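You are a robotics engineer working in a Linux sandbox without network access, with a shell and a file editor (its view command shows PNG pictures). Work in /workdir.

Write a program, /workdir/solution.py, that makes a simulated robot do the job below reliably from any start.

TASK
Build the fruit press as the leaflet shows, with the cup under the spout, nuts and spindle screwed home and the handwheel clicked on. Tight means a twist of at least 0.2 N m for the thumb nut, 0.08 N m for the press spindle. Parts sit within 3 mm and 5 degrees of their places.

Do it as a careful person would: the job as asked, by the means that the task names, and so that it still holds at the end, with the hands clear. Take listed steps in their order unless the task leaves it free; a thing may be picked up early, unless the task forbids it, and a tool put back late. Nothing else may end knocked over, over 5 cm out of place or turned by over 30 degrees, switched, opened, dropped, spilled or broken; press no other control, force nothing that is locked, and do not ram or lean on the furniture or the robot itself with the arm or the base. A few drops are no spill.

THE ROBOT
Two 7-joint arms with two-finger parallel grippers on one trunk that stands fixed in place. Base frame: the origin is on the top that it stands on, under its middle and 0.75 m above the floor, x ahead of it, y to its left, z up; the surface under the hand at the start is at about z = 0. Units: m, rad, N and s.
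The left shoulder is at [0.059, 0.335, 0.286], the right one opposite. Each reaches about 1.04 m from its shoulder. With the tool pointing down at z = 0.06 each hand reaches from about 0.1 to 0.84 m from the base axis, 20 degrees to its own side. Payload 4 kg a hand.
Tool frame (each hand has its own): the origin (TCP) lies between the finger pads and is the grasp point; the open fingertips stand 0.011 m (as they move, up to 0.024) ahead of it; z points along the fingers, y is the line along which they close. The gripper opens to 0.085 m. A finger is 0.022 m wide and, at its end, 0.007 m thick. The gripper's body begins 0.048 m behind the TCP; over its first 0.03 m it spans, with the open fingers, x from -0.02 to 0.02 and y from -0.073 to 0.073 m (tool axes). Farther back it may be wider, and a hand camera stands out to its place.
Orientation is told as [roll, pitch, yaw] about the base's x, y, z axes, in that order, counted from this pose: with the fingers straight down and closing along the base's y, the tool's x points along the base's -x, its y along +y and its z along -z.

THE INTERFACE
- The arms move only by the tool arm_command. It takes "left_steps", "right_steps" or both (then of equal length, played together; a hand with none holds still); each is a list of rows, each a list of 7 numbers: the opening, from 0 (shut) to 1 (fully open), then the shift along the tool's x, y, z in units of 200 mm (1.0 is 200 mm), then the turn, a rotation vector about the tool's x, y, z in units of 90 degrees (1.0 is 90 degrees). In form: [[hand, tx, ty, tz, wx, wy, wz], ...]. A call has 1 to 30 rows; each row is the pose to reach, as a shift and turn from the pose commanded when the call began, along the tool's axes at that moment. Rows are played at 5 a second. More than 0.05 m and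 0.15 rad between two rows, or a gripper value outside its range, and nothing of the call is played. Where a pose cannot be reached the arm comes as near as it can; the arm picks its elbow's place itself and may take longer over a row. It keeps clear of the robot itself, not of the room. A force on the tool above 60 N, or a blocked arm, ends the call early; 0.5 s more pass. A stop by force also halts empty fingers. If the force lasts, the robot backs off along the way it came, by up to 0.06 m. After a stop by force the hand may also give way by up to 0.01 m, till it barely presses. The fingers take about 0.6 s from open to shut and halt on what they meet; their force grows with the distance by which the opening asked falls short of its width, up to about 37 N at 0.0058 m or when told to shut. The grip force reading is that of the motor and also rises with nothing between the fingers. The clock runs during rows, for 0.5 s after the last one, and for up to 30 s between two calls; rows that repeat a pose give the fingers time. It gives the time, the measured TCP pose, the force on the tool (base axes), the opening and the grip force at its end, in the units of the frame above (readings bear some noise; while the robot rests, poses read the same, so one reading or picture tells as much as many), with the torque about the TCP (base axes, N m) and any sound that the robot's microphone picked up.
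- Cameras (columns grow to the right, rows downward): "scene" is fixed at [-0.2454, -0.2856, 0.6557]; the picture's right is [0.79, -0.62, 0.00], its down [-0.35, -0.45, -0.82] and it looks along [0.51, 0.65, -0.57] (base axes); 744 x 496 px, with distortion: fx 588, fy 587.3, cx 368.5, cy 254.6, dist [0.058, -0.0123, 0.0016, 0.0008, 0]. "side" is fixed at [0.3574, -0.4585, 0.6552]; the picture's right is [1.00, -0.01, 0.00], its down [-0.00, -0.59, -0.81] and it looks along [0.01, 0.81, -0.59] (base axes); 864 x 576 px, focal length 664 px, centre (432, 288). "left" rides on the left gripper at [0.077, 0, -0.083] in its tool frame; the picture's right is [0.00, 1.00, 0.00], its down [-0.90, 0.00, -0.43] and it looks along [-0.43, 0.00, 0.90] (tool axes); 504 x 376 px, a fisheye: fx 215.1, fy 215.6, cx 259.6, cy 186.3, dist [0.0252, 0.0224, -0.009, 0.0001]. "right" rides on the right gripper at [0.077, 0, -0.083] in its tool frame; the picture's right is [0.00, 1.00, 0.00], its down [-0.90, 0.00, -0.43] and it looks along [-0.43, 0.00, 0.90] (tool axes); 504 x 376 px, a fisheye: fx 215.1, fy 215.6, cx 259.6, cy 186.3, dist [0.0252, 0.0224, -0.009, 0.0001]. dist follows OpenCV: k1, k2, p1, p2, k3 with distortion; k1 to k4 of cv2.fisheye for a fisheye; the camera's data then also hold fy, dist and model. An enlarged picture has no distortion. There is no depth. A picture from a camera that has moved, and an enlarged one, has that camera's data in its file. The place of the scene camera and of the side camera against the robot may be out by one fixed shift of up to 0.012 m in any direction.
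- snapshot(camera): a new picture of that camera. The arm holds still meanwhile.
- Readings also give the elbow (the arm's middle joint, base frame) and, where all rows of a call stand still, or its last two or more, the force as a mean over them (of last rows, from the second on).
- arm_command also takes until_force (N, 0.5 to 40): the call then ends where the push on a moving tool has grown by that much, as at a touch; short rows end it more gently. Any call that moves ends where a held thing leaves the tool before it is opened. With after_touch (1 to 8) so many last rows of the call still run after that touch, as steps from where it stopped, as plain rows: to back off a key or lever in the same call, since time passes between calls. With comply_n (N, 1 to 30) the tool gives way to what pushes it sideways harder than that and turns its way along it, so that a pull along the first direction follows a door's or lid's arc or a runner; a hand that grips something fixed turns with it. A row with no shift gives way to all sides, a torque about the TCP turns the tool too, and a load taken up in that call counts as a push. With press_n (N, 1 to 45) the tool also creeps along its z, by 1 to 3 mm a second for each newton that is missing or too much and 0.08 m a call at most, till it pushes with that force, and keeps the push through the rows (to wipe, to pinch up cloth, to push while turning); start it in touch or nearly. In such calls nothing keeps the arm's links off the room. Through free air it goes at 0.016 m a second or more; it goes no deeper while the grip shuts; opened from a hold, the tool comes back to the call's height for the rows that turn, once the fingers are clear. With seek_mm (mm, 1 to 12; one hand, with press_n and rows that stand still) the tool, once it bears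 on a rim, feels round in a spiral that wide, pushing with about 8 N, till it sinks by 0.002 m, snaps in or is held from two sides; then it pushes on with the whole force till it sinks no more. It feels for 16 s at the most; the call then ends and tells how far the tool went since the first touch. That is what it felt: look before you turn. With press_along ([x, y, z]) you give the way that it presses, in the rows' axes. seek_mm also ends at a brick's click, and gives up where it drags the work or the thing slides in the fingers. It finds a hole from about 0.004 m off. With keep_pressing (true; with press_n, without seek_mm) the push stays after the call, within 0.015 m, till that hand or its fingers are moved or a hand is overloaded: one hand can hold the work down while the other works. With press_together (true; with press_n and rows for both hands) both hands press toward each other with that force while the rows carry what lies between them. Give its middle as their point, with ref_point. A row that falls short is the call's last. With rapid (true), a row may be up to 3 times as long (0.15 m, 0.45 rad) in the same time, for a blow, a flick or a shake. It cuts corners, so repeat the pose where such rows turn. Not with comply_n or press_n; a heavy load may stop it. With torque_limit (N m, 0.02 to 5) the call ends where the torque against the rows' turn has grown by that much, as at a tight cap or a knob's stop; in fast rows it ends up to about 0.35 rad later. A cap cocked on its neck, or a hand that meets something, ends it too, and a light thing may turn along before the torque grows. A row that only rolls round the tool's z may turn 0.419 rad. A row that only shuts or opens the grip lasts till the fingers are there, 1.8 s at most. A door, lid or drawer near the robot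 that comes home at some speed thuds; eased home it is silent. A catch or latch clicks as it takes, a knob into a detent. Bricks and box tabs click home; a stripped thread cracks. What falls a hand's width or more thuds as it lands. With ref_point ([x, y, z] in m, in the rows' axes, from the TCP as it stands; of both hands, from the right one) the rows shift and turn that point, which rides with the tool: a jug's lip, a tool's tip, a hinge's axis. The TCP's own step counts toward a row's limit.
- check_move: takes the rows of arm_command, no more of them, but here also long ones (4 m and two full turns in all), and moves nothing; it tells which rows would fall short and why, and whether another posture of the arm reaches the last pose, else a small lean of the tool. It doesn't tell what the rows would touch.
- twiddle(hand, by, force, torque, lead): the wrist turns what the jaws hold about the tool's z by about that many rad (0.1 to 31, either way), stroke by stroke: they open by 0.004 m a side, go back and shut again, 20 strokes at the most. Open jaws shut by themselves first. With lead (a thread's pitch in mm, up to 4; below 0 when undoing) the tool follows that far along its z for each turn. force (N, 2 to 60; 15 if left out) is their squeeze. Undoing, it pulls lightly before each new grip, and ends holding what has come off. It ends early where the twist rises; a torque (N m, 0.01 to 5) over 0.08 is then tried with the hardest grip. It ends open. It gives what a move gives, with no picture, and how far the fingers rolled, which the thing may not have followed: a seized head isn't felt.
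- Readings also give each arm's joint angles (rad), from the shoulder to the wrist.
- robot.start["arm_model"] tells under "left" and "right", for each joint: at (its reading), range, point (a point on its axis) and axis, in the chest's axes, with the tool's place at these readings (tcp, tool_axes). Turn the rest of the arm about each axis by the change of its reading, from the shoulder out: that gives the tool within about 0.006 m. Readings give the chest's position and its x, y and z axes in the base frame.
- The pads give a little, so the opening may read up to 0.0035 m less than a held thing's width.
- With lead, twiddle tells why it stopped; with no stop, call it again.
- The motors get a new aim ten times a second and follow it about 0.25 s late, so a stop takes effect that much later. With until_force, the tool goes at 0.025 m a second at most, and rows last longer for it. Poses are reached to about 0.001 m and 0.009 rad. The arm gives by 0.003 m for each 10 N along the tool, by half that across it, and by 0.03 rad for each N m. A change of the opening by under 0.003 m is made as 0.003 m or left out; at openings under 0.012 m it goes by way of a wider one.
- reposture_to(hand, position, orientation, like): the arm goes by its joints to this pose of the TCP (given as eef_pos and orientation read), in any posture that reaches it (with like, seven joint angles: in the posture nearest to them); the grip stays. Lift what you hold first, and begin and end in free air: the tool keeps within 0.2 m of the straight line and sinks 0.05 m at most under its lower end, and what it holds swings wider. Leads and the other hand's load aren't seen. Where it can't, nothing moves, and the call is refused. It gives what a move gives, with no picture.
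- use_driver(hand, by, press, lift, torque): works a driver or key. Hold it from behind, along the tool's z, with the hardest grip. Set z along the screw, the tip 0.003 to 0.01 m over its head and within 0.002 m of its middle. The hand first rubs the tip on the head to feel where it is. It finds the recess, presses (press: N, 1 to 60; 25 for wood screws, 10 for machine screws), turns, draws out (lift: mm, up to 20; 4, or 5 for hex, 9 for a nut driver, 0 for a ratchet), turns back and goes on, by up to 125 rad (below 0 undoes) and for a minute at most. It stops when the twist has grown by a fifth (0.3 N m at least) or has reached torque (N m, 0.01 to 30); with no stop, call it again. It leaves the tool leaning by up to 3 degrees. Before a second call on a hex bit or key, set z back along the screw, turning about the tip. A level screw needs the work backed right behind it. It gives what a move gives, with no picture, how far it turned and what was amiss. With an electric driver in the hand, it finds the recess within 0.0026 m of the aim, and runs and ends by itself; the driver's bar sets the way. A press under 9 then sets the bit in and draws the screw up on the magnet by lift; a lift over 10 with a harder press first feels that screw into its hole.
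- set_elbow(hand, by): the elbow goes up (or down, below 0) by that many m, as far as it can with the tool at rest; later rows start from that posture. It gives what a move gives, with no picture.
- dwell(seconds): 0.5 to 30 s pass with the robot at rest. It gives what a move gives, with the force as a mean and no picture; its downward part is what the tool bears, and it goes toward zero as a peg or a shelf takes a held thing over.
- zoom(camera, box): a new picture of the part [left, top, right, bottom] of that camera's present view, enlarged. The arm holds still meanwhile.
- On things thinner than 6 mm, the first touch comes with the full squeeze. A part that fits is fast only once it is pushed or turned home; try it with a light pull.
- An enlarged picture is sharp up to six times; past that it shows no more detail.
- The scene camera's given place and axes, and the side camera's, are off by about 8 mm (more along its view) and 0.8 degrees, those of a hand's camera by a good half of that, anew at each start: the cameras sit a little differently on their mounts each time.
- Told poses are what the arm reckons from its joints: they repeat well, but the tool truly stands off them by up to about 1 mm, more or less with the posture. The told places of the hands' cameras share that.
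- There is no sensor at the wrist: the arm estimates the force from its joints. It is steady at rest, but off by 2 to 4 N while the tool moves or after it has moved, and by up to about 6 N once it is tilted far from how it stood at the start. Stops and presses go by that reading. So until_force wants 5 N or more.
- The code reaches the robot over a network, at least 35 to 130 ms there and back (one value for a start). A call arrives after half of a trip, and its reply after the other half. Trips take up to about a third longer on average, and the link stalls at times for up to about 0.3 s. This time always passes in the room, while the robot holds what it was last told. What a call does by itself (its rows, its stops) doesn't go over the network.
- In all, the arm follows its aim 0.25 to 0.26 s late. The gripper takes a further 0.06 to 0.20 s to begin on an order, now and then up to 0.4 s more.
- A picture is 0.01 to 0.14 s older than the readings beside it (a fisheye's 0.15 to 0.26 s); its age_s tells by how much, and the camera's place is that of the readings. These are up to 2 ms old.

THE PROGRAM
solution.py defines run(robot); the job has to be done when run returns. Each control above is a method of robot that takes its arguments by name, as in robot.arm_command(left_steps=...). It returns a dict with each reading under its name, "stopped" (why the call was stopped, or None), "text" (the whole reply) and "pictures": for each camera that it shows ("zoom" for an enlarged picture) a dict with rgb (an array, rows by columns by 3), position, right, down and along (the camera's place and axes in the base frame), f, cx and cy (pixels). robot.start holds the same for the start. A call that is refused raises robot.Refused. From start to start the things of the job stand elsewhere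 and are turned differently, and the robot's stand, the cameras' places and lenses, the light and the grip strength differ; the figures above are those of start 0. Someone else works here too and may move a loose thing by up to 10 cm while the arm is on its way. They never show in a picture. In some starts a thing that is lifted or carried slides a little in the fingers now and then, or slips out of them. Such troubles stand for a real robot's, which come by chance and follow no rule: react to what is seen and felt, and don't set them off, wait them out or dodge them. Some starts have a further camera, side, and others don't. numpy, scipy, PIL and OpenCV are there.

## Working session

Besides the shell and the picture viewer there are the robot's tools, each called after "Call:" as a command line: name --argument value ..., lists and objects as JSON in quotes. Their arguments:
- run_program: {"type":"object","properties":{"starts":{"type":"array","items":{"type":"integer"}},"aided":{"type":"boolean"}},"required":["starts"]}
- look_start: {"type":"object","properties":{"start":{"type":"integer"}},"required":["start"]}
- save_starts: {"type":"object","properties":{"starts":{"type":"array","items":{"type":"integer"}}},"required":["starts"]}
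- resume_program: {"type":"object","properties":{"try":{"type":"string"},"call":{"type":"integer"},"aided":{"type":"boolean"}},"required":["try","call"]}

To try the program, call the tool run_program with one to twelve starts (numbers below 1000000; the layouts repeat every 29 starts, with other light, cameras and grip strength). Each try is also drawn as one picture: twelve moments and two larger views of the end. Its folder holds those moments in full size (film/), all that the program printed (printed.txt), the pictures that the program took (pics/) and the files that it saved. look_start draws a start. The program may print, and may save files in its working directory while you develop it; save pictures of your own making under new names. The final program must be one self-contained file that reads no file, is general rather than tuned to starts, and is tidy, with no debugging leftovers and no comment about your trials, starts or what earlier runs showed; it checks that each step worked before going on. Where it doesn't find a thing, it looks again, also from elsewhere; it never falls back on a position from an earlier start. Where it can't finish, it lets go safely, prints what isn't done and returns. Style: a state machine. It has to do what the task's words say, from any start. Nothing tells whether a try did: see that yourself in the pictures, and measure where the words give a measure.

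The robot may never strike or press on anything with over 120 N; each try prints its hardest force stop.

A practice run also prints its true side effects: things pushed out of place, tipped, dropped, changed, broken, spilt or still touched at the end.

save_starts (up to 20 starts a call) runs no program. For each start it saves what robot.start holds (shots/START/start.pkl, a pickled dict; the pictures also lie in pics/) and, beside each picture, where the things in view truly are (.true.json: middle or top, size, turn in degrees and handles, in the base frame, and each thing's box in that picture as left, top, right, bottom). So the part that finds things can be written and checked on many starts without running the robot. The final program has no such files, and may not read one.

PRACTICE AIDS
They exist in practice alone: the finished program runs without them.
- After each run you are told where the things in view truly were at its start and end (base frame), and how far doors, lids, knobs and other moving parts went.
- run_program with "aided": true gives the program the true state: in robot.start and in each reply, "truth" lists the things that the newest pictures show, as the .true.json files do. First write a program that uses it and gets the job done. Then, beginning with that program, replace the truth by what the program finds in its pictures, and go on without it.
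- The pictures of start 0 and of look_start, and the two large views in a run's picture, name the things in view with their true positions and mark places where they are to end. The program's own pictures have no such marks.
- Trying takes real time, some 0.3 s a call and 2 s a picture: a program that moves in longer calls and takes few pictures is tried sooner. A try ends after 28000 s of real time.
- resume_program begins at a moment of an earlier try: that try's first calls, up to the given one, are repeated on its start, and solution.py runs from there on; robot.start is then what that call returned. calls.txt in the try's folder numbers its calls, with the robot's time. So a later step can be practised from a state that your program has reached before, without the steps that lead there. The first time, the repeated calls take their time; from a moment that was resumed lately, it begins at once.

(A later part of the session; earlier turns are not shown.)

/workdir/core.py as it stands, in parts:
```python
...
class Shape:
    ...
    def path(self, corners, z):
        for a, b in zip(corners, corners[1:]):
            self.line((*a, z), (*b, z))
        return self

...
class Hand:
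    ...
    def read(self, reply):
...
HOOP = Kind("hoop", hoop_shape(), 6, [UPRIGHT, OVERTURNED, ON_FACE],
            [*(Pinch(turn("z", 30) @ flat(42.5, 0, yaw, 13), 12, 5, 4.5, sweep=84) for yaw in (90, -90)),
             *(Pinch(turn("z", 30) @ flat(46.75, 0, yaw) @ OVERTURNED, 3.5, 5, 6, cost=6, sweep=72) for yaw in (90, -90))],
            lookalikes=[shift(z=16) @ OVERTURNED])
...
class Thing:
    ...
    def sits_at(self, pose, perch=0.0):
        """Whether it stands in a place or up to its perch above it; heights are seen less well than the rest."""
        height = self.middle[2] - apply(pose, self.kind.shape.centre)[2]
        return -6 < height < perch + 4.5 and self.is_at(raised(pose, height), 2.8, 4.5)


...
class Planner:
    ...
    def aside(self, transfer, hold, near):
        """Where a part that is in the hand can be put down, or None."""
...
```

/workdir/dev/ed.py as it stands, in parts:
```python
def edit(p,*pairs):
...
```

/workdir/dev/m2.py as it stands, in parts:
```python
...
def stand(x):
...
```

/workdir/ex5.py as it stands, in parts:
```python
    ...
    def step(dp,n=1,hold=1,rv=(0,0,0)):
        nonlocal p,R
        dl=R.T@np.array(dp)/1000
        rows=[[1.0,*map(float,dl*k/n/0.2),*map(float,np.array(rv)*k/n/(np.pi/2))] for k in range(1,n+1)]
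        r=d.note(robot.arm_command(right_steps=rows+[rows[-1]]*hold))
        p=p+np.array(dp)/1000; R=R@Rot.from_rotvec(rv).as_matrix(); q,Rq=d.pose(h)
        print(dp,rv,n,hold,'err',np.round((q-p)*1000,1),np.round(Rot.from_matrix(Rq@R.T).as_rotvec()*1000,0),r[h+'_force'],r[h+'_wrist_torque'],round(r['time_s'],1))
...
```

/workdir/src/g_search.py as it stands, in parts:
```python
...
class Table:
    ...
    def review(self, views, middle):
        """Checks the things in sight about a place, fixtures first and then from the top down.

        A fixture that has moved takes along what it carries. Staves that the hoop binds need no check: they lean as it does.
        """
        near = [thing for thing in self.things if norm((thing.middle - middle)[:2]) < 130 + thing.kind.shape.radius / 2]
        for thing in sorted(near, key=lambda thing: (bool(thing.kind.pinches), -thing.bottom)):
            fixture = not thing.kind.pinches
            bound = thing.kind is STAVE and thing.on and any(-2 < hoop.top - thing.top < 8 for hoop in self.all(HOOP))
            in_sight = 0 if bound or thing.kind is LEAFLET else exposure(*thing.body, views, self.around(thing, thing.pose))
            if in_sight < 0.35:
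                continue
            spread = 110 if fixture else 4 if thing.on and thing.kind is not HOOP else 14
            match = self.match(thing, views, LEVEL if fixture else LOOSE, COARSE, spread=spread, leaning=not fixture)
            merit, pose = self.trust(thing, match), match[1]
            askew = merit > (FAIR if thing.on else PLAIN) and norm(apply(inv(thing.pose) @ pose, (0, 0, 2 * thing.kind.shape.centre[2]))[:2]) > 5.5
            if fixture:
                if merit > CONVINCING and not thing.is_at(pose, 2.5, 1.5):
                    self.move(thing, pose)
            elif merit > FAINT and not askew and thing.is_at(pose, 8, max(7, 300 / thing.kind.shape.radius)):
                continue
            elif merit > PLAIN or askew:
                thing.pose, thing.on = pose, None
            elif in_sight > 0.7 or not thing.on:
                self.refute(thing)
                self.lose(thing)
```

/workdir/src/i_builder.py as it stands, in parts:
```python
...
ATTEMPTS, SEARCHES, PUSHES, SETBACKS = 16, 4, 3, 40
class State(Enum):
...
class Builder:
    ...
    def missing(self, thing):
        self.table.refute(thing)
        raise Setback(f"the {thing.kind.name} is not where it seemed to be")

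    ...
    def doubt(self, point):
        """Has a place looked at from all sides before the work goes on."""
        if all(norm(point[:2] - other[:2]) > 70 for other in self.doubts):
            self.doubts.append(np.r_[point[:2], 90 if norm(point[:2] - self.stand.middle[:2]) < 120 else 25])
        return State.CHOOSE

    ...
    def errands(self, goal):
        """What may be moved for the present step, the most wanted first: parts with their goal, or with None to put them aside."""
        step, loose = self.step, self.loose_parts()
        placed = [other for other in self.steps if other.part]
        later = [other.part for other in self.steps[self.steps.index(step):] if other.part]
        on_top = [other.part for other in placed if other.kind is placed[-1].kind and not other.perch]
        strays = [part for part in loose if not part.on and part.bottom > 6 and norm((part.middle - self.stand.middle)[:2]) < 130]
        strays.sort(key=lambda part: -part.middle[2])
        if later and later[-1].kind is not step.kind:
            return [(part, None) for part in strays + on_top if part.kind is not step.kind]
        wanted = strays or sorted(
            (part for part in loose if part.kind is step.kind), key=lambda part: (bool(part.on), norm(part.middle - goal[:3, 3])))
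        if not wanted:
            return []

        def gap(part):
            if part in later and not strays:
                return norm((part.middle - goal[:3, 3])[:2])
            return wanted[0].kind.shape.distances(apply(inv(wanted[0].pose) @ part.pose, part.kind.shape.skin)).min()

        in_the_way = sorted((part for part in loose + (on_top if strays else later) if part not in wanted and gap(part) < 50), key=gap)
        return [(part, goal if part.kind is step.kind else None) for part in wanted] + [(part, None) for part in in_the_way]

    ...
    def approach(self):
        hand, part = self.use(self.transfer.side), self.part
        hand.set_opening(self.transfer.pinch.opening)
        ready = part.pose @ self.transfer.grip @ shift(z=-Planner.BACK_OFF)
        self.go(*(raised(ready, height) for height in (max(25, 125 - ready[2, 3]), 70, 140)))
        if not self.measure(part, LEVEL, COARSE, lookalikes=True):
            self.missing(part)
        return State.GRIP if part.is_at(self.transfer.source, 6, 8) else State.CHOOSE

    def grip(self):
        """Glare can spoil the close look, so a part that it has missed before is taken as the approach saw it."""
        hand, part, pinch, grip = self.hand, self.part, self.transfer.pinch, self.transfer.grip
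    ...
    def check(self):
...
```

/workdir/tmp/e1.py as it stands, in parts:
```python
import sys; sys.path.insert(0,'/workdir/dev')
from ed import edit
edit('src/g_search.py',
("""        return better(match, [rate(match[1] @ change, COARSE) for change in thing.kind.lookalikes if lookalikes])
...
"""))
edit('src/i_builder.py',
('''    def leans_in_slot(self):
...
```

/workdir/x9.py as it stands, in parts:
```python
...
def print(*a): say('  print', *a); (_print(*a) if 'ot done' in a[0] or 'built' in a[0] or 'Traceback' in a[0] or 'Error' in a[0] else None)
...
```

Call:
run_program --starts '[93,80,71,82,97,103]' --aided true

```text
start 93: the program ran to its end; ended at 2236 s after 1107 calls; force stops 0; side effects: none; picture: runs/049_start93/film.png
truly, at the start (base frame, m): press stand middle [0.371, 0.028, 0.101], turned -88.0 degrees; juice cup middle [0.139, 0.194, 0.02], turned -89.0 degrees; juice pan middle [0.433, 0.235, 0.012], turned -91.0 degrees; oak stave middle [0.273, -0.167, 0.047], turned -90.0 degrees; oak stave middle [0.274, -0.239, 0.047], turned -90.0 degrees; oak stave middle [0.313, -0.167, 0.047], turned -90.0 degrees; oak stave middle [0.314, -0.239, 0.047], turned -90.0 degrees; oak stave middle [0.353, -0.167, 0.047], turned -90.0 degrees; oak stave middle [0.354, -0.239, 0.047], turned -90.0 degrees; basket hoop middle [0.259, 0.272, 0.008], turned -88.0 degrees; press plunger middle [0.434, -0.161, 0.039], turned 172.0 degrees; press yoke middle [0.213, 0.009, 0.01], turned -92.0 degrees; thumb nut middle [0.222, 0.162, 0.008], turned 26.0 degrees; thumb nut middle [0.152, -0.102, 0.008], turned 78.0 degrees; press spindle middle [0.124, -0.185, 0.014], turned 162.0 degrees; handwheel middle [0.579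, -0.228, 0.009], turned -54.0 degrees
truly, at the end (base frame, m): press stand middle [0.371, 0.028, 0.101], turned -88.0 degrees; juice cup middle [0.306, 0.026, 0.033], turned -154.0 degrees; juice pan middle [0.387, 0.028, 0.072], turned -92.0 degrees; oak stave middle [0.43, 0.01, 0.1], turned -123.0 degrees; oak stave middle [0.368, 0.05, 0.1], turned -122.0 degrees; oak stave middle [0.402, 0.062, 0.099], turned -2.0 degrees; oak stave middle [0.364, 0.014, 0.101], turned -61.0 degrees; oak stave middle [0.399, -0.009, 0.099], turned -3.0 degrees; oak stave middle [0.404, 0.029, 0.08], turned -63.0 degrees; basket hoop middle [0.386, 0.034, 0.116], turned -97.0 degrees; press plunger middle [0.386, 0.246, 0.039], turned -151.0 degrees; press yoke middle [0.213, 0.009, 0.01], turned -92.0 degrees; thumb nut middle [0.222, 0.162, 0.008], turned 26.0 degrees; thumb nut middle [0.152, -0.102, 0.008], turned 78.0 degrees; press spindle middle [0.124, -0.185, 0.014], turned 162.0 degrees; handwheel middle [0.579, -0.228, 0.009], turned -54.0 degrees
ABORT
Not done: stave 1, stave 2, stave 3, stave 4, stave 5, hoop, plunger, yoke, thumb nut 1, thumb nut 2, spindle, handwheel

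start 80: the program ran to its end; ended at 1025 s after 622 calls; force stops 0; side effects: none; picture: runs/049_start80/film.png
truly, at the start (base frame, m): press stand middle [0.375, 0.024, 0.101], turned -92.0 degrees; juice cup middle [0.257, 0.352, 0.02], turned -58.0 degrees; juice pan middle [0.433, 0.264, 0.012], turned -83.0 degrees; oak stave middle [0.181, -0.174, 0.047], turned -86.0 degrees; oak stave middle [0.186, -0.246, 0.047], turned -86.0 degrees; oak stave middle [0.22, -0.171, 0.047], turned -86.0 degrees; oak stave middle [0.226, -0.243, 0.047], turned -86.0 degrees; oak stave middle [0.26, -0.168, 0.047], turned -86.0 degrees; oak stave middle [0.265, -0.24, 0.047], turned -86.0 degrees; basket hoop middle [0.273, 0.21, 0.008], turned -87.0 degrees; press plunger middle [0.368, -0.166, 0.039], turned -62.0 degrees; press yoke middle [0.227, 0.026, 0.01], turned -86.0 degrees; thumb nut middle [0.085, 0.016, 0.008], turned 27.0 degrees; thumb nut middle [0.494, -0.169, 0.008], turned -45.0 degrees; press spindle middle [0.338, -0.291, 0.014], turned 127.0 degrees; handwheel middle [0.567, -0.281, 0.009], turned -134.0 degrees
truly, at the end (base frame, m): press stand middle [0.375, 0.024, 0.101], turned -92.0 degrees; juice cup middle [0.309, 0.026, 0.033], turned -135.0 degrees; juice pan middle [0.391, 0.022, 0.072], turned -92.0 degrees; oak stave middle [0.44, 0.04, 0.099], turned -62.0 degrees; oak stave middle [0.37, 0.042, 0.099], turned -123.0 degrees; oak stave middle [0.405, 0.062, 0.099], turned 178.0 degrees; oak stave middle [0.369, 0.003, 0.099], turned -62.0 degrees; oak stave middle [0.403, -0.018, 0.099], turned 178.0 degrees; oak stave middle [0.438, 0.0, 0.099], turned -122.0 degrees; basket hoop middle [0.403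, 0.022, 0.129], turned 147.0 degrees; press plunger middle [0.403, 0.021, 0.115], turned -62.0 degrees; press yoke middle [0.404, 0.023, 0.176], turned -93.0 degrees; thumb nut middle [0.085, 0.016, 0.008], turned 27.0 degrees; thumb nut middle [0.494, -0.169, 0.008], turned -45.0 degrees; press spindle middle [0.338, -0.291, 0.014], turned 127.0 degrees; handwheel middle [0.567, -0.281, 0.009], turned -134.0 degrees
ABORT
Not done: thumb nut 1, thumb nut 2, spindle, handwheel

start 71: the program ran to its end; ended at 1043 s after 613 calls; force stops 0; side effects: none; picture: runs/049_start71/film.png
truly, at the start (base frame, m): press stand middle [0.327, 0.057, 0.101], turned -91.0 degrees; juice cup middle [0.122, 0.236, 0.02], turned 154.0 degrees; juice pan middle [0.292, 0.254, 0.012], turned 0.0 degrees; oak stave middle [0.242, -0.094, 0.047], turned -91.0 degrees; oak stave middle [0.241, -0.166, 0.047], turned -91.0 degrees; oak stave middle [0.282, -0.094, 0.047], turned -91.0 degrees; oak stave middle [0.281, -0.166, 0.047], turned -91.0 degrees; oak stave middle [0.322, -0.095, 0.047], turned -91.0 degrees; oak stave middle [0.321, -0.167, 0.047], turned -91.0 degrees; basket hoop middle [0.233, 0.443, 0.008], turned 82.0 degrees; press plunger middle [0.391, -0.113, 0.039], turned -178.0 degrees; press yoke middle [0.13, 0.003, 0.01], turned 59.0 degrees; thumb nut middle [0.183, 0.131, 0.008], turned -154.0 degrees; thumb nut middle [0.086, 0.163, 0.008], turned -60.0 degrees; press spindle middle [0.176, -0.195, 0.014], turned 175.0 degrees; handwheel middle [0.531, -0.258, 0.009], turned 175.0 degrees
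truly, at the end (base frame, m): press stand middle [0.327, 0.057, 0.101], turned -91.0 degrees; juice cup middle [0.262, 0.059, 0.033], turned 160.0 degrees; juice pan middle [0.344, 0.058, 0.072], turned -92.0 degrees; oak stave middle [0.39, 0.037, 0.099], turned -122.0 degrees; oak stave middle [0.323, 0.079, 0.099], turned -121.0 degrees; oak stave middle [0.358, 0.098, 0.099], turned -2.0 degrees; oak stave middle [0.322, 0.038, 0.099], turned -61.0 degrees; oak stave middle [0.356, 0.018, 0.099], turned 179.0 degrees; oak stave middle [0.392, 0.077, 0.099], turned -61.0 degrees; basket hoop middle [0.357, 0.057, 0.129], turned 28.0 degrees; press plunger middle [0.358, 0.057, 0.115], turned 168.0 degrees; press yoke middle [0.357, 0.057, 0.176], turned 89.0 degrees; thumb nut middle [0.183, 0.131, 0.008], turned -154.0 degrees; thumb nut middle [0.086, 0.163, 0.008], turned -60.0 degrees; press spindle middle [0.176, -0.195, 0.014], turned 175.0 degrees; handwheel middle [0.531, -0.258, 0.009], turned 175.0 degrees
ABORT
Not done: thumb nut 1, thumb nut 2, spindle, handwheel

start 82: the program ran to its end; ended at 1036 s after 606 calls; force stops 0; side effects: none; picture: runs/049_start82/film.png
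truly, at the start (base frame, m): press stand middle [0.388, 0.009, 0.101], turned -91.0 degrees; juice cup middle [0.399, 0.326, 0.02], turned -105.0 degrees; juice pan middle [0.414, 0.2, 0.012], turned -99.0 degrees; oak stave middle [0.276, -0.214, 0.047], turned -82.0 degrees; oak stave middle [0.285, -0.285, 0.047], turned -82.0 degrees; oak stave middle [0.316, -0.208, 0.047], turned -82.0 degrees; oak stave middle [0.325, -0.28, 0.047], turned -82.0 degrees; oak stave middle [0.355, -0.203, 0.047], turned -82.0 degrees; oak stave middle [0.365, -0.275, 0.047], turned -82.0 degrees; basket hoop middle [0.196, 0.291, 0.008], turned 88.0 degrees; press plunger middle [0.506, -0.368, 0.039], turned 94.0 degrees; press yoke middle [0.242, 0.107, 0.01], turned -93.0 degrees; thumb nut middle [0.154, 0.168, 0.008], turned -124.0 degrees; thumb nut middle [0.179, -0.221, 0.008], turned 153.0 degrees; press spindle middle [0.464, -0.183, 0.014], turned -52.0 degrees; handwheel middle [0.589, -0.246, 0.009], turned 8.0 degrees
truly, at the end (base frame, m): press stand middle [0.388, 0.009, 0.101], turned -91.0 degrees; juice cup middle [0.323, 0.009, 0.033], turned -97.0 degrees; juice pan middle [0.406, 0.008, 0.072], turned -91.0 degrees; oak stave middle [0.451, -0.011, 0.099], turned -121.0 degrees; oak stave middle [0.383, 0.03, 0.099], turned -121.0 degrees; oak stave middle [0.419, 0.048, 0.099], turned -1.0 degrees; oak stave middle [0.384, -0.011, 0.099], turned -61.0 degrees; oak stave middle [0.417, -0.031, 0.099], turned -1.0 degrees; oak stave middle [0.452, 0.027, 0.099], turned -61.0 degrees; basket hoop middle [0.413, 0.011, 0.129], turned 149.0 degrees; press plunger middle [0.416, 0.01, 0.115], turned 176.0 degrees; press yoke middle [0.419, 0.008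, 0.176], turned -91.0 degrees; thumb nut middle [0.154, 0.168, 0.008], turned -124.0 degrees; thumb nut middle [0.179, -0.221, 0.008], turned 153.0 degrees; press spindle middle [0.464, -0.183, 0.014], turned -52.0 degrees; handwheel middle [0.589, -0.246, 0.009], turned 8.0 degrees
ABORT
Not done: thumb nut 1, thumb nut 2, spindle, handwheel

start 97: the program ran to its end; ended at 1301 s after 787 calls; force stops 0; side effects: none; picture: runs/049_start97/film.png
truly, at the start (base frame, m): press stand middle [0.39, 0.005, 0.101], turned -90.0 degrees; juice cup middle [0.25, 0.365, 0.02], turned 80.0 degrees; juice pan middle [0.552, 0.282, 0.012], turned -92.0 degrees; oak stave middle [0.222, -0.203, 0.047], turned -70.0 degrees; oak stave middle [0.247, -0.271, 0.047], turned -70.0 degrees; oak stave middle [0.26, -0.19, 0.047], turned -70.0 degrees; oak stave middle [0.284, -0.258, 0.047], turned -70.0 degrees; oak stave middle [0.297, -0.176, 0.047], turned -70.0 degrees; oak stave middle [0.322, -0.244, 0.047], turned -70.0 degrees; basket hoop middle [0.287, 0.186, 0.008], turned 180.0 degrees; press plunger middle [0.429, -0.166, 0.039], turned -81.0 degrees; press yoke middle [0.157, -0.011, 0.01], turned -98.0 degrees; thumb nut middle [0.42, 0.432, 0.008], turned 114.0 degrees; thumb nut middle [0.426, 0.166, 0.008], turned -10.0 degrees; press spindle middle [0.231, -0.075, 0.014], turned 129.0 degrees; handwheel middle [0.633, -0.327, 0.009], turned 128.0 degrees
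truly, at the end (base frame, m): press stand middle [0.39, 0.005, 0.101], turned -90.0 degrees; juice cup middle [0.324, 0.007, 0.033], turned 5.0 degrees; juice pan middle [0.407, 0.005, 0.072], turned -88.0 degrees; oak stave middle [0.453, 0.027, 0.099], turned -58.0 degrees; oak stave middle [0.384, 0.024, 0.099], turned -119.0 degrees; oak stave middle [0.418, 0.045, 0.099], turned -179.0 degrees; oak stave middle [0.385, -0.016, 0.099], turned -58.0 degrees; oak stave middle [0.42, -0.034, 0.099], turned 2.0 degrees; oak stave middle [0.454, -0.014, 0.099], turned -119.0 degrees; basket hoop middle [0.417, 0.006, 0.129], turned 150.0 degrees; press plunger middle [0.417, 0.006, 0.115], turned -101.0 degrees; press yoke middle [0.421, 0.006, 0.176], turned -90.0 degrees; thumb nut middle [0.42, 0.432, 0.008], turned 114.0 degrees; thumb nut middle [0.426, 0.166, 0.008], turned -10.0 degrees; press spindle middle [0.231, -0.075, 0.014], turned 129.0 degrees; handwheel middle [0.633, -0.327, 0.009], turned 128.0 degrees
ABORT
Not done: thumb nut 1, thumb nut 2, spindle, handwheel

start 103: the program ran to its end; ended at 887 s after 575 calls; force stops 0; side effects: none; picture: runs/049_start103/film.png
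truly, at the start (base frame, m): press stand middle [0.396, 0.024, 0.101], turned -89.0 degrees; juice cup middle [0.111, 0.145, 0.02], turned 97.0 degrees; juice pan middle [0.378, 0.23, 0.012], turned -90.0 degrees; oak stave middle [0.254, -0.142, 0.047], turned -95.0 degrees; oak stave middle [0.248, -0.214, 0.047], turned -95.0 degrees; oak stave middle [0.294, -0.145, 0.047], turned -95.0 degrees; oak stave middle [0.288, -0.217, 0.047], turned -95.0 degrees; oak stave middle [0.334, -0.149, 0.047], turned -95.0 degrees; oak stave middle [0.327, -0.221, 0.047], turned -95.0 degrees; basket hoop middle [0.217, 0.304, 0.008], turned 29.0 degrees; press plunger middle [0.48, -0.401, 0.039], turned 94.0 degrees; press yoke middle [0.235, 0.039, 0.01], turned -79.0 degrees; thumb nut middle [0.467, -0.119, 0.008], turned 14.0 degrees; thumb nut middle [0.174, -0.253, 0.008], turned 151.0 degrees; press spindle middle [0.406, -0.115, 0.014], turned -12.0 degrees; handwheel middle [0.501, -0.284, 0.009], turned 23.0 degrees
truly, at the end (base frame, m): press stand middle [0.396, 0.024, 0.101], turned -89.0 degrees; juice cup middle [0.329, 0.022, 0.033], turned 15.0 degrees; juice pan middle [0.413, 0.025, 0.072], turned -88.0 degrees; oak stave middle [0.46, 0.006, 0.099], turned -118.0 degrees; oak stave middle [0.391, 0.045, 0.099], turned -118.0 degrees; oak stave middle [0.424, 0.065, 0.099], turned 2.0 degrees; oak stave middle [0.391, 0.005, 0.099], turned -58.0 degrees; oak stave middle [0.426, -0.014, 0.099], turned 2.0 degrees; oak stave middle [0.459, 0.046, 0.099], turned -58.0 degrees; basket hoop middle [0.424, 0.024, 0.129], turned 32.0 degrees; press plunger middle [0.424, 0.024, 0.115], turned 129.0 degrees; press yoke middle [0.426, 0.025, 0.176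], turned -89.0 degrees; thumb nut middle [0.467, -0.119, 0.008], turned 14.0 degrees; thumb nut middle [0.174, -0.253, 0.008], turned 151.0 degrees; press spindle middle [0.406, -0.115, 0.014], turned -12.0 degrees; handwheel middle [0.501, -0.284, 0.009], turned 23.0 degrees
ABORT
Not done: thumb nut 1, thumb nut 2, spindle, handwheel
```

```bash
cd /workdir; for s in 82 97 103 80 71; do echo "== $s"; awk '/INJECT lean/{on=1} on' runs/049_start$s/log.txt | grep -E "INJECT|EXC|adopt|plan |hoop|FAIL|SEEK|views|print|stop" | grep -v -E "CHOOSE|APPROACH|GRIP|CARRY|SEAT|CHECK|REVIEW" | sed -E 's/ c[0-9]+ cpu[0-9]+//; s/ +/ /g' | cut -c1-150 | head -32; done
```

```text
== 82
[830] INJECT lean 150 13.611451208145429
[860] views [138, 139, 140]
[860] v140 many hoop OK 0.95 (0.43 0.95 of 6) d [ 8.6 -4.6 -0.7 0.3 0.3 -0.6] -> [409.4 13.7 120.3 0.3 0.3 178.6]
[860] plan hoop plunger left cost 0.6 w 18 lean 0 0 RELAY [417.9 8.9 76. -0. -0. 119.1] [417.9 218.9 0. 0. 0. 165. ]
[896] PUT_DOWN hoop left 
[900] stop arm_command stopped in row 8 (left hand): the force on the tool changed by as much as was asked; the commanded pose now li heard None
[905] plan hoop hoop left cost 16.3 w 12 lean 0 0 [409.4 13.7 120.3 -0.3 -0.3 -1.4] [418. 8.5 121. 0. -0. -0.9]
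[914] v146 measure hoop OK 1.00 (1.00 0.49 of 1) d [ 7. -4.7 0. 0. 0. 0.4] -> [416.3 8.8 120.4 -0.3 -0.3 -1.1]
[914] print hoop: in place
[914] plan plunger plunger right cost 0.0 w 18 lean 0 0 [ 419. 218.3 -0.1 0. 0. -120.1] [ 418. 8.5 76. -0. 0. -135.9]
[954] v150 base hoop OK 0.97 d [ 2.5 -1.6 -0. 0. 0. -0. ] -> [415.6 10.1 121. -0. 0. 179. ]
[962] v152 base hoop OK 0.99 d [ 0.2 -0.2 -0. 0. 0. -0. ] -> [415.4 10.3 121. -0. 0. 179. ]
[978] print plunger: in place
[978] plan yoke yoke right cost 0.3 w 30 lean 0 0 [241.9 106.4 -0.1 -0. -0. -92.6] [419.6 8.1 166. 0. 0. -90.3]
[1032] print yoke: in place
[1036] print Not done: thumb nut 1, thumb nut 2, spindle, handwheel
 hoop [414.1 11.1 121. -0. 0. 178.6] 
== 97
[691] INJECT lean 150 10.464950717871524
[723] views [124, 125, 126]
[723] v126 many hoop OK 0.93 (0.48 0.93 of 6) d [ 9. -5.5 -0.9 0.1 0.2 -0.4] -> [ 410.8 11.9 120.1 0.1 0.2 -179.9]
[723] plan hoop hoop left cost 14.4 w 12 lean 0 0 [410.8 11.9 120.1 -0.1 -0.2 0.1] [419.8 6.5 120.9 -0. 0. 0.4]
[739] v127 measure hoop OK 0.99 (0.99 0.50 of 1) d [-0. -0.6 0.2 -0. 0. 0. ] -> [410.7 11.3 120.2 -0.1 -0.2 0.1]
[746] v128 measure hoop OK 1.00 d [-0. -0.1 0.2 -0. 0. -0.1] -> [410.7 11.2 120.4 -0.1 -0.2 0.1]
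[761] v129 measure hoop OK 1.00 d [ 0.3 -1.4 -0.1 -0.2 0. 0.2] -> [420.1 5.1 120.9 -0.2 0. 0.7]
[761] print hoop: in place
[761] plan plunger plunger left cost 0.1 w 18 lean 0 0 [ 429. -166.6 -0. 0. -0. 123.8] [419.8 6.5 75.9 0. -0. 150.4]
[794] v133 base hoop OK 1.00 d [-0.1 1.1 -0. -0. -0. 0.1] -> [ 419.9 5.4 120.9 0. -0. -179.4]
[801] v135 base hoop OK 0.99 d [ 0.2 0.1 -0. 0. -0. 0. ] -> [ 419.7 5.3 120.9 0. -0. -179.4]
[810] stop arm_command stopped in row 11 (left hand): the force on the tool changed by as much as was asked; the commanded pose now l heard None
[816] SEEK
[816] stop arm_command stopped in row 4 (left hand): it sank and bears again, or is held from two sides; the commanded pose is now th heard None
[826] v140 base hoop OK 0.96 (0.25 0.96 of 1) d [-9.2 5.5 -0. 0. -0. 0.8] -> [ 429. -0. 120.9 0. -0. -178.6]
[826] EXC Setback the hoop has left its place
[826] print seat: the hoop has left its place
[838] stop arm_command stopped in row 7 (left hand): the force on the tool changed by as much as was asked; the commanded pose now li heard None
[870] views [144, 145, 146]
[870] v146 many hoop OK 0.95 d [ 0.1 -0.1 -0.7 -0.1 -0.2 -0.2] -> [ 428.9 0.1 120.2 -0.1 -0.2 -178.8]
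[870] plan hoop hoop left cost 14.3 w 12 lean 0 0 [ 429. -0. 120.9 0. -0. -178.6] [ 419.8 6.5 120.9 0. -0. -179.6]
[880] v147 measure hoop OK 0.99 (0.99 0.55 of 1) d [-0.1 0.2 -0. 0. -0. -0.4] -> [ 429. -0.3 120.9 0. -0. -179. ]
[887] v148 measure hoop OK 0.97 d [-0.1 -0.1 -0.1 0. -0. 0. ] -> [ 429.1 -0.2 120.8 0. -0. -179. ]
[902] v149 measure hoop OK 1.00 d [-0.2 -0.3 -0.1 0.3 -0.1 0.5] -> [ 420. 6.8 120.9 0.3 -0.1 -179.1]
[902] print hoop: in place
[902] plan plunger plunger right cost 0.1 w 18 lean 0 0 [ 263.8 180. -0.2 -0. -0. -105.9] [ 419.8 6.5 75.9 0. -0. -149.6]
[941] v153 base hoop OK 0.98 d [-0.3 -1.4 -0. 0. -0. 0.4] -> [ 420.1 7.9 120.9 0. -0. -179.2]
[949] v155 base hoop OK 0.98 d [-0.3 -0. -0. -0. -0. 0.1] -> [ 420.4 7.9 120.9 0. -0. -179.1]
[958] stop arm_command stopped in row 7 (right hand): the force on the tool changed by as much as was asked; the commanded pose now l heard None
[965] v158 base hoop OK 0.99 d [ 0.4 0.4 0. -0. -0. 0.1] -> [ 420. 7.5 120.9 0. -0. -179. ]
[971] stop arm_command stopped in row 7 (right hand): the force on the tool changed by as much as was asked; the commanded pose now l heard None
[988] SEEK
== 103
[691] INJECT lean -150 11.763699305337223
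[716] views [131, 132, 133]
[716] v133 many hoop OK 0.94 (0.41 0.94 of 6) d [ 9.5 6.1 -0.8 -0.1 0.1 0. ] -> [ 416.8 19.7 120.1 -0.1 0.1 -178.4]
[716] plan hoop plunger right cost 1.2 w 18 lean 0 0 RELAY [ 426.1 26. 75.9 -0. 0. -133.5] [ 426.1 236. 0. 0. 0. -120. ]
[753] PUT_DOWN hoop right 
[757] stop arm_command stopped in row 8 (right hand): the force on the tool changed by as much as was asked; the commanded pose now l heard None
[762] plan hoop hoop left cost 15.8 w 12 lean 12 12 [416.8 19.7 120.1 0.1 -0. -58.4] [425.4 25.3 121. 0. 0. -58.4]
[775] v139 measure hoop OK 1.00 (1.00 0.50 of 1) d [-0.1 8.1 0.1 -0. 0. 0. ] -> [423.6 24. 120.3 0.1 0. -58.4]
[775] print hoop: in place
[775] plan plunger plunger left cost 0.1 w 18 lean 0 0 [426.5 236.7 -0.2 0. 0. 165.6] [425.4 25.3 76. -0. -0. 121.6]
[810] v143 base hoop OK 0.94 d [ 1.4 1.4 -0. 0. 0. -0. ] -> [ 424. 23.9 121. -0. 0. -178.4]
[818] v145 base hoop OK 0.96 d [ 0. -0.3 -0. 0. 0. 0. ] -> [ 424. 24.2 121. -0. 0. -178.4]
[831] print plunger: in place
[831] plan yoke yoke left cost 0.4 w 30 lean 0 0 [235.1 36.9 -0.2 0. 0. 100.8] [425.8 23.6 166. -0. -0. 91.4]
[883] print yoke: in place
[886] print Not done: thumb nut 1, thumb nut 2, spindle, handwheel
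 hoop [ 424.1 25.5 121. -0. 0. -178.7] 
== 80
[753] INJECT lean 30 10.822219321599063
[783] views [128, 129, 130]
[783] v130 many hoop OK 0.95 (0.46 0.95 of 6) d [-8.2 -5.7 -0. 0.2 -0.5 0.7] -> [412.9 27.6 120.8 0.2 -0.4 178.2]
[783] plan hoop hoop left cost 14.7 w 12 lean 0 0 [412.9 27.6 120.8 0.5 -0. 118.2] [404.5 22.3 120.9 -0. 0.1 177.5]
[790] v131 measure hoop OK 0.98 (0.98 0.52 of 1) d [ 0.5 0.4 -0.1 -0. 0. -0.1] -> [412.3 27.9 120.8 0.5 -0. 118.1]
[794] v132 measure hoop OK 1.00 d [-0.9 -0.5 0.2 -0. 0. 0.1] -> [413.2 27.3 121. 0.5 -0. 118.2]
[810] v133 measure hoop OK 1.00 d [ 0.3 0.1 0.1 0.1 -0. 0.1] -> [404.3 22.5 121. 0.1 0. 117.6]
[810] print hoop: in place
[810] plan plunger plunger right cost 0.1 w 18 lean 0 0 [ 368.2 -165.9 -0. 0. 0. -147.9] [ 404.5 22.3 75.9 0.1 0. -122.5]
[842] v137 base hoop OK 0.98 d [ 0.4 -0.3 0. -0. 0. 0.1] -> [404.1 22.6 120.9 -0. 0.1 177.7]
[849] v139 base hoop OK 0.99 d [ 0.2 0. 0. -0. 0. 0. ] -> [403.9 22.6 120.9 -0. 0.1 177.7]
[857] stop arm_command stopped in row 8 (right hand): the force on the tool changed by as much as was asked; the commanded pose now l heard None
[865] v143 base hoop OK 0.97 (0.69 0.97 of 2) d [ 3.8 2.9 0. -0. 0. 0.1] -> [400. 19.8 120.9 -0. 0.1 177.8]
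[870] stop arm_command stopped in row 8 (right hand): the force on the tool changed by as much as was asked; the commanded pose now l heard None
[879] SEEK
[879] stop arm_command stopped in row 4 (right hand): it sank and bears again, or is held from two sides; the commanded pose is now t heard None
[908] views [146, 147, 148]
[908] v148 many hoop OK 0.93 d [ 2.8 3.8 1.1 -0.2 0. 0.3] -> [397. 16.2 121.9 -0.2 0.1 178.2]
[908] plan plunger plunger right cost 0.6 w 18 lean 2 0 [ 404.4 23.9 76. -0. 1.5 -122.6] [ 400. 19.8 75.9 0.1 0.1 -137.2]
[945] v152 base hoop OK 0.94 d [-2.7 -1.7 -0. 0. -0. -0.1] -> [402.7 21.4 120.9 -0. 0.1 177.8]
[953] v154 base hoop OK 1.00 d [-0.1 -0.2 0. 0. -0. 0. ] -> [402.9 21.6 120.9 -0. 0.1 177.8]
[964] stop arm_command stopped in row 26 (right hand): the force on the tool changed by as much as was asked; the commanded pose now heard None
[968] print plunger: in place
[968] plan yoke yoke right cost 8.4 w 30 lean 12 12 [231. 26.1 -0.1 -0. 0. -86.4] [404.3 24.7 165.8 0.1 0. -92.8]
[1022] print yoke: in place
[1025] print Not done: thumb nut 1, thumb nut 2, spindle, handwheel
 hoop [402.2 20.3 120.9 -0. 0.1 177.9]
== 71
[809] INJECT lean -30 11.400808335339175
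[838] views [138, 139, 140]
[838] v140 many hoop OK 0.90 (0.49 0.90 of 6) d [-8.7 4.8 -1.7 -0.1 -0.4 -0.2] -> [366.2 52.2 119.3 -0.1 -0.4 178.3]
[838] plan hoop plunger left cost 1.3 w 18 lean 0 0 RELAY [357.6 57.2 76. -0. -0. 163.5] [357.6 267.2 0. 0. 0. 165. ]
[874] PUT_DOWN hoop left 
[878] stop arm_command stopped in row 8 (left hand): the force on the tool changed by as much as was asked; the commanded pose now li heard None
[883] plan hoop hoop left cost 16.2 w 12 lean 0 0 [366.2 52.2 119.3 -0.1 -0.4 178.3] [356.9 58.1 121. -0. 0. 178.5]
[892] v146 measure hoop OK 0.98 (0.50 0.98 of 7) d [ 5.4 -5.7 0.1 0. 0. 0.6] -> [360.9 58. 119.4 -0.1 -0.4 178.9]
[892] plan hoop hoop right cost 12.5 w 12 lean 0 0 [360.9 58. 119.4 0.3 -0.3 118.9] [356.9 58.1 121. -0. -0. 118.5]
[905] v147 measure hoop OK 0.99 (0.99 0.53 of 1) d [-0.8 0.9 0.2 0. 0. -0.4] -> [360.5 56.8 119.6 0.3 -0.3 118.5]
[913] v148 measure hoop OK 1.00 d [-0.1 0. 0.2 0. 0. 0. ] -> [360.6 56.7 119.9 0.3 -0.3 118.6]
[929] v149 measure hoop OK 1.00 d [-0.8 -0.6 -0. 0. -0.1 -0.3] -> [357.9 57.7 121. 0. -0.2 118.2]
[929] print hoop: in place
[929] plan plunger plunger right cost 0.0 w 18 lean 0 0 [ 358.2 267.6 -0.1 -0. 0. -119.6] [ 356.9 58.1 76. -0. 0. -121.5]
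[956] v153 base hoop OK 0.95 d [-0.9 0.4 -0. -0. 0. -0.1] -> [357.9 57.7 121. -0. 0. 178.3]
[963] v155 base hoop OK 0.99 d [ 0.4 0.1 -0. -0. -0. -0. ] -> [357.5 57.6 121. -0. 0. 178.3]
[980] print plunger: in place
[980] plan yoke yoke right cost 6.1 w 30 lean 0 0 [ 131.1 2.1 -0.1 0. 0. -120.8] [357.3 56.8 166. 0. 0. -91.4]
[1039] print yoke: in place
[1043] print Not done: thumb nut 1, thumb nut 2, spindle, handwheel
 hoop [357.8 57.9 121. -0. 0. 178.5]
```

```bash
cd /workdir; awk '/INJECT lean/{on=1} on' runs/049_start93/log.txt | grep -E "INJECT|EXC|adopt|plan |hoop|FAIL|SEEK|views|print|stop" | grep -v -E "CHOOSE|APPROACH|GRIP|CARRY|SEAT|CHECK|REVIEW" | sed -E 's/ c[0-9]+ cpu[0-9]+//; s/ +/ /g' | cut -c1-160 | head -70
```

```text
[656] INJECT lean -150 12.372172506618284
[681] views [123, 124, 125]
[681] v125 many hoop OK 0.96 (0.43 0.96 of 6) d [ 9.3 4.8 -0.8 -0.1 0.3 -0.9] -> [ 391.1 24.6 120.2 -0.1 0.3 -178.6]
[681] plan hoop hoop right cost 18.3 w 12 lean 0 0 [391.1 24.6 120.2 0.3 -0.1 -58.6] [400.1 29.7 120.9 -0. -0. -57.6]
[691] v126 measure hoop OK 0.96 (0.96 0.56 of 1) d [-0.4 -0.2 -0. 0. -0. 0.1] -> [390.7 24.9 120.2 0.3 -0.1 -58.5]
[697] v127 measure hoop OK 0.97 d [ 0.1 0.1 0.1 0. -0. -0. ] -> [390.7 24.8 120.2 0.3 -0.1 -58.5]
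[712] v128 measure hoop OK 0.99 d [-0.6 -0.3 -0.2 0.3 0.2 -0. ] -> [399.6 30.1 120.7 0.3 0.2 -57.7]
[712] print hoop: in place
[712] plan plunger plunger left cost 0.0 w 18 lean 0 0 [ 434.8 -162.2 -0.1 -0. 0. 128.9] [400.1 29.7 75.9 0. 0. 137.4]
[742] v132 base hoop OK 0.97 d [ 0.2 0.2 -0. -0. 0. 0.1] -> [ 399.9 29.6 120.9 0. -0. -177.5]
[749] v134 base hoop OK 0.96 d [ 0.1 -0. -0. -0. 0. -0. ] -> [ 399.8 29.6 120.9 0. -0. -177.6]
[757] stop arm_command stopped in row 7 (left hand): the force on the tool changed by as much as was asked; the commanded pose now li heard None
[764] v137 base hoop OK 0.99 d [-0.2 0.2 -0. -0. 0. 0. ] -> [ 400. 29.4 120.9 0. -0. -177.5]
[772] stop arm_command stopped in row 7 (left hand): the force on the tool changed by as much as was asked; the commanded pose now li heard None
[789] SEEK
[797] v140 base hoop OK 0.95 d [-3.1 0.6 -0. 0. -0. -1.2] -> [ 403.1 29. 120.9 0. -0. -178.8]
[805] stop arm_command stopped in row 7 (left hand): the force on the tool changed by as much as was asked; the commanded pose now li heard None
[823] SEEK
[823] stop arm_command stopped in row 4 (left hand): it sank and bears again, or is held from two sides; the commanded pose is now th heard None
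[826] EXC Setback the plunger does not go into its place
[826] print seat: the plunger does not go into its place
[838] stop arm_command stopped in row 8 (left hand): the force on the tool changed by as much as was asked; the commanded pose now li heard None
[870] views [145, 146, 147]
[870] v147 many hoop OK 0.99 d [ 2.1 -1.7 -0.8 0. 0.1 0.5] -> [ 400.9 30.7 120.1 0. 0.1 -178.3]
[870] plan plunger plunger right cost 0.2 w 18 lean 0 0 [ 405.2 236.7 -0.1 0. -0. -120.3] [ 403.1 29. 75.9 0. -0. -118.8]
[906] v151 base hoop OK 0.92 d [ 1.8 -2.3 -0. 0. 0. 0.4] -> [ 401.2 31.2 120.9 0. -0. -178.4]
[914] v153 base hoop OK 0.95 d [-0.1 0.2 -0. 0. 0. 0.1] -> [ 401.3 31.1 120.9 0. -0. -178.3]
[924] stop arm_command stopped in row 23 (right hand): the force on the tool changed by as much as was asked; the commanded pose now heard None
[941] SEEK
[944] v156 base hoop OK 0.93 d [ 2.4 -0.8 -0. -0. 0. 1.4] -> [ 398.9 31.8 120.9 0. -0. -176.9]
[953] stop arm_command stopped in row 24 (right hand): the force on the tool changed by as much as was asked; the commanded pose now heard None
[970] SEEK
[978] v159 base hoop OK 0.93 d [-1.3 2.2 -0. -0. 0. -0.7] -> [ 400.3 29.7 120.9 0. -0. -177.7]
[989] stop arm_command stopped in row 23 (right hand): the force on the tool changed by as much as was asked; the commanded pose now heard None
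[1006] SEEK
[1009] EXC Setback the plunger does not go into its place
[1009] print seat: the plunger does not go into its place
[1021] stop arm_command stopped in row 8 (right hand): the force on the tool changed by as much as was asked; the commanded pose now l heard None
[1050] views [164, 165, 166]
[1050] v166 many hoop OK 0.82 d [-0.2 1. -1. 0.1 0.1 -0.3] -> [ 400.6 28.7 119.9 0.1 0.1 -178. ]
[1050] plan plunger plunger left cost 4.1 w 18 lean 0 0 [355.9 239.2 -0.1 0. 0. 164.5] [400.3 29.7 75.9 0. 0. 122.3]
[1094] v170 base hoop OK 0.88 d [-0.2 1. -0. -0. -0. -0.2] -> [ 400.6 28.8 120.9 0. -0. -177.9]
[1101] v172 base hoop OK 0.92 d [-0. 0.1 -0. 0. -0. -0. ] -> [ 400.6 28.7 120.9 0. -0. -177.9]
[1108] stop arm_command stopped in row 24 (left hand): the force on the tool changed by as much as was asked; the commanded pose now l heard None
[1125] SEEK
[1131] v175 base hoop OK 0.88 d [ 0.1 0.4 -0. 0. -0. -0.3] -> [ 400.5 28.3 120.9 0. -0. -178.3]
[1142] stop arm_command stopped in row 23 (left hand): the force on the tool changed by as much as was asked; the commanded pose now l heard None
[1159] SEEK
[1167] v178 base hoop OK 0.87 d [ 0.2 0.5 -0. 0. 0. 1.6] -> [ 400.3 27.8 120.9 0. -0. -176.7]
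[1175] stop arm_command stopped in row 23 (left hand): the force on the tool changed by as much as was asked; the commanded pose now l heard None
[1192] SEEK
[1195] EXC Setback the plunger does not go into its place
[1195] print seat: the plunger does not go into its place
[1206] stop arm_command stopped in row 8 (left hand): the force on the tool changed by as much as was asked; the commanded pose now li heard None
[1239] views [183, 184, 185]
[1239] v185 many hoop OK 0.98 d [-0.6 -0.7 -0.9 0.2 0. -2.1] -> [ 400.8 28.5 120. 0.2 0. -178.8]
[1239] plan plunger plunger right cost 4.1 w 18 lean 0 0 [ 402. 250.5 -0.1 0. -0. -120.7] [ 400.3 27.8 75.9 0. -0. -116.7]
[1276] v189 base hoop OK 0.91 d [-0.5 -1.1 -0. 0. -0. -1.6] -> [ 400.7 28.9 120.9 0. -0. -178.3]
[1284] v191 base hoop OK 0.96 d [ 0.2 -0.2 -0. 0. -0. -0.4] -> [ 400.5 29.1 120.9 0. -0. -178.7]
[1295] stop arm_command stopped in row 24 (right hand): the force on the tool changed by as much as was asked; the commanded pose now heard None
[1312] SEEK
[1318] v194 base hoop OK 0.94 d [-0.1 -0.5 -0. -0. 0. -0.2] -> [ 400.6 29.6 120.9 0. -0. -178.9]
[1328] stop arm_command stopped in row 23 (right hand): the force on the tool changed by as much as was asked; the commanded pose now heard None
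[1345] SEEK
[1352] v197 base hoop OK 0.96 d [-0.4 0.2 -0. -0. 0. 0.2] -> [ 401. 29.4 120.9 0. -0. -178.7]
[1364] stop arm_command stopped in row 24 (right hand): the force on the tool changed by as much as was asked; the commanded pose now heard None
[1381] SEEK
[1383] EXC Setback the plunger does not go into its place
[1383] print seat: the plunger does not go into its place
[1395] stop arm_command stopped in row 9 (right hand): the force on the tool changed by as much as was asked; the commanded pose now l heard None
```

```bash
cd /workdir; export OMP_NUM_THREADS=1 OPENCV_FOR_THREADS_NUM=1; cp tmp/src_048/i_builder.py src/i_builder.py; cat > tmp/e2.py <<'E'
import sys; sys.path.insert(0,'/workdir/dev')
from ed import edit
edit('src/g_search.py',
("""Staves that the hoop binds need no check: they lean as it does.
""","""Staves under the hoop can't be seen well enough to check.
"""))
edit('src/i_builder.py',
('''        """What may be moved for the present step, the most wanted first: parts with their goal, or with None to put them aside."""
''','''        """What may be moved for the present step, the most wanted first: parts with their goal, or with None to put them aside.

        A hoop that sits askew comes off, so that the staves under it can be checked.
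        """
'''),
('''        if later and later[-1].kind is not step.kind:
            return [(part, None) for part in strays + on_top if part.kind is not step.kind]
''','''        if later and later[-1].kind is not step.kind:
            return [(part, None) for part in strays + on_top if part.kind is not step.kind]
        if strays and step.kind is HOOP and step.attempts < ATTEMPTS / 2:
            return [(part, None) for part in strays]
'''),
('''            self.missing(part)
        return self.doubt(part.middle) if final and not part.sits_at(self.goal) else State.CHOOSE
''','''            self.missing(part)
        if part.kind is HOOP and not final:
            return self.doubt(self.stand.middle)
        return self.doubt(part.middle) if final and not part.sits_at(self.goal) else State.CHOOSE
'''))
E
python3 tmp/e2.py; python3 build.py src_run.py; diff -r tmp/src_048 src; python3 - <<'E'
import re
for r in ('049_start93','049_start82'):
    L=open(f'/workdir/runs/{r}/log.txt').read()
    print(r,re.findall(r'v(\d+) measure (?:hoop|plunger)',L[L.index('INJECT lean'):])[:3])
E
```

```text
2222 lines
diff -r tmp/src_048/f_parts.py src/f_parts.py
33a34
>     Its lookalikes are changes of pose that hardly show; one of them counts if it fits better by the margin.
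42a44
>     margin: float = 0.04
87c89,90
<              *(Pinch(shift(x, 0, 8) @ ON_FACE, 16, 8, 7, cost=6) for x in (30, -30))])
---
>              *(Pinch(shift(x, 0, 8) @ ON_FACE, 16, 8, 7, cost=6) for x in (30, -30))],
>             lookalikes=[shift(z=16) @ OVERTURNED], margin=0.08)
diff -r tmp/src_048/g_search.py src/g_search.py
206c206
<         return better(match, [rate(match[1] @ change, COARSE) for change in thing.kind.lookalikes if lookalikes])
---
>         return better(match, [rate(match[1] @ change, COARSE) for change in thing.kind.lookalikes if lookalikes], margin=thing.kind.margin)
292c292
<         A fixture that has moved takes along what it carries. Staves that the hoop binds need no check.
---
>         A fixture that has moved takes along what it carries. Staves under the hoop can't be seen well enough to check.
297c297
<             bound = thing.kind is STAVE and any(hoop.on and hoop.on is thing.on for hoop in self.all(HOOP))
---
>             bound = thing.kind is STAVE and thing.on and any(-2 < hoop.top - thing.top < 8 for hoop in self.all(HOOP))
301c301
<             spread = 110 if fixture else 4 if thing.on else 12
---
>             spread = 110 if fixture else 4 if thing.on and thing.kind is not HOOP else 14
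diff -r tmp/src_048/i_builder.py src/i_builder.py
255c255,258
<         """What may be moved for the present step, the most wanted first: parts with their goal, or with None to put them aside."""
---
>         """What may be moved for the present step, the most wanted first: parts with their goal, or with None to put them aside.
> 
>         A hoop that sits askew comes off, so that the staves under it can be checked.
>         """
263a267,268
>         if strays and step.kind is HOOP and step.attempts < ATTEMPTS / 2:
>             return [(part, None) for part in strays]
481a487,488
>         if part.kind is HOOP and not final:
>             return self.doubt(self.stand.middle)
049_start93 ['126', '127', '128']
049_start82 ['141', '142', '145']
```

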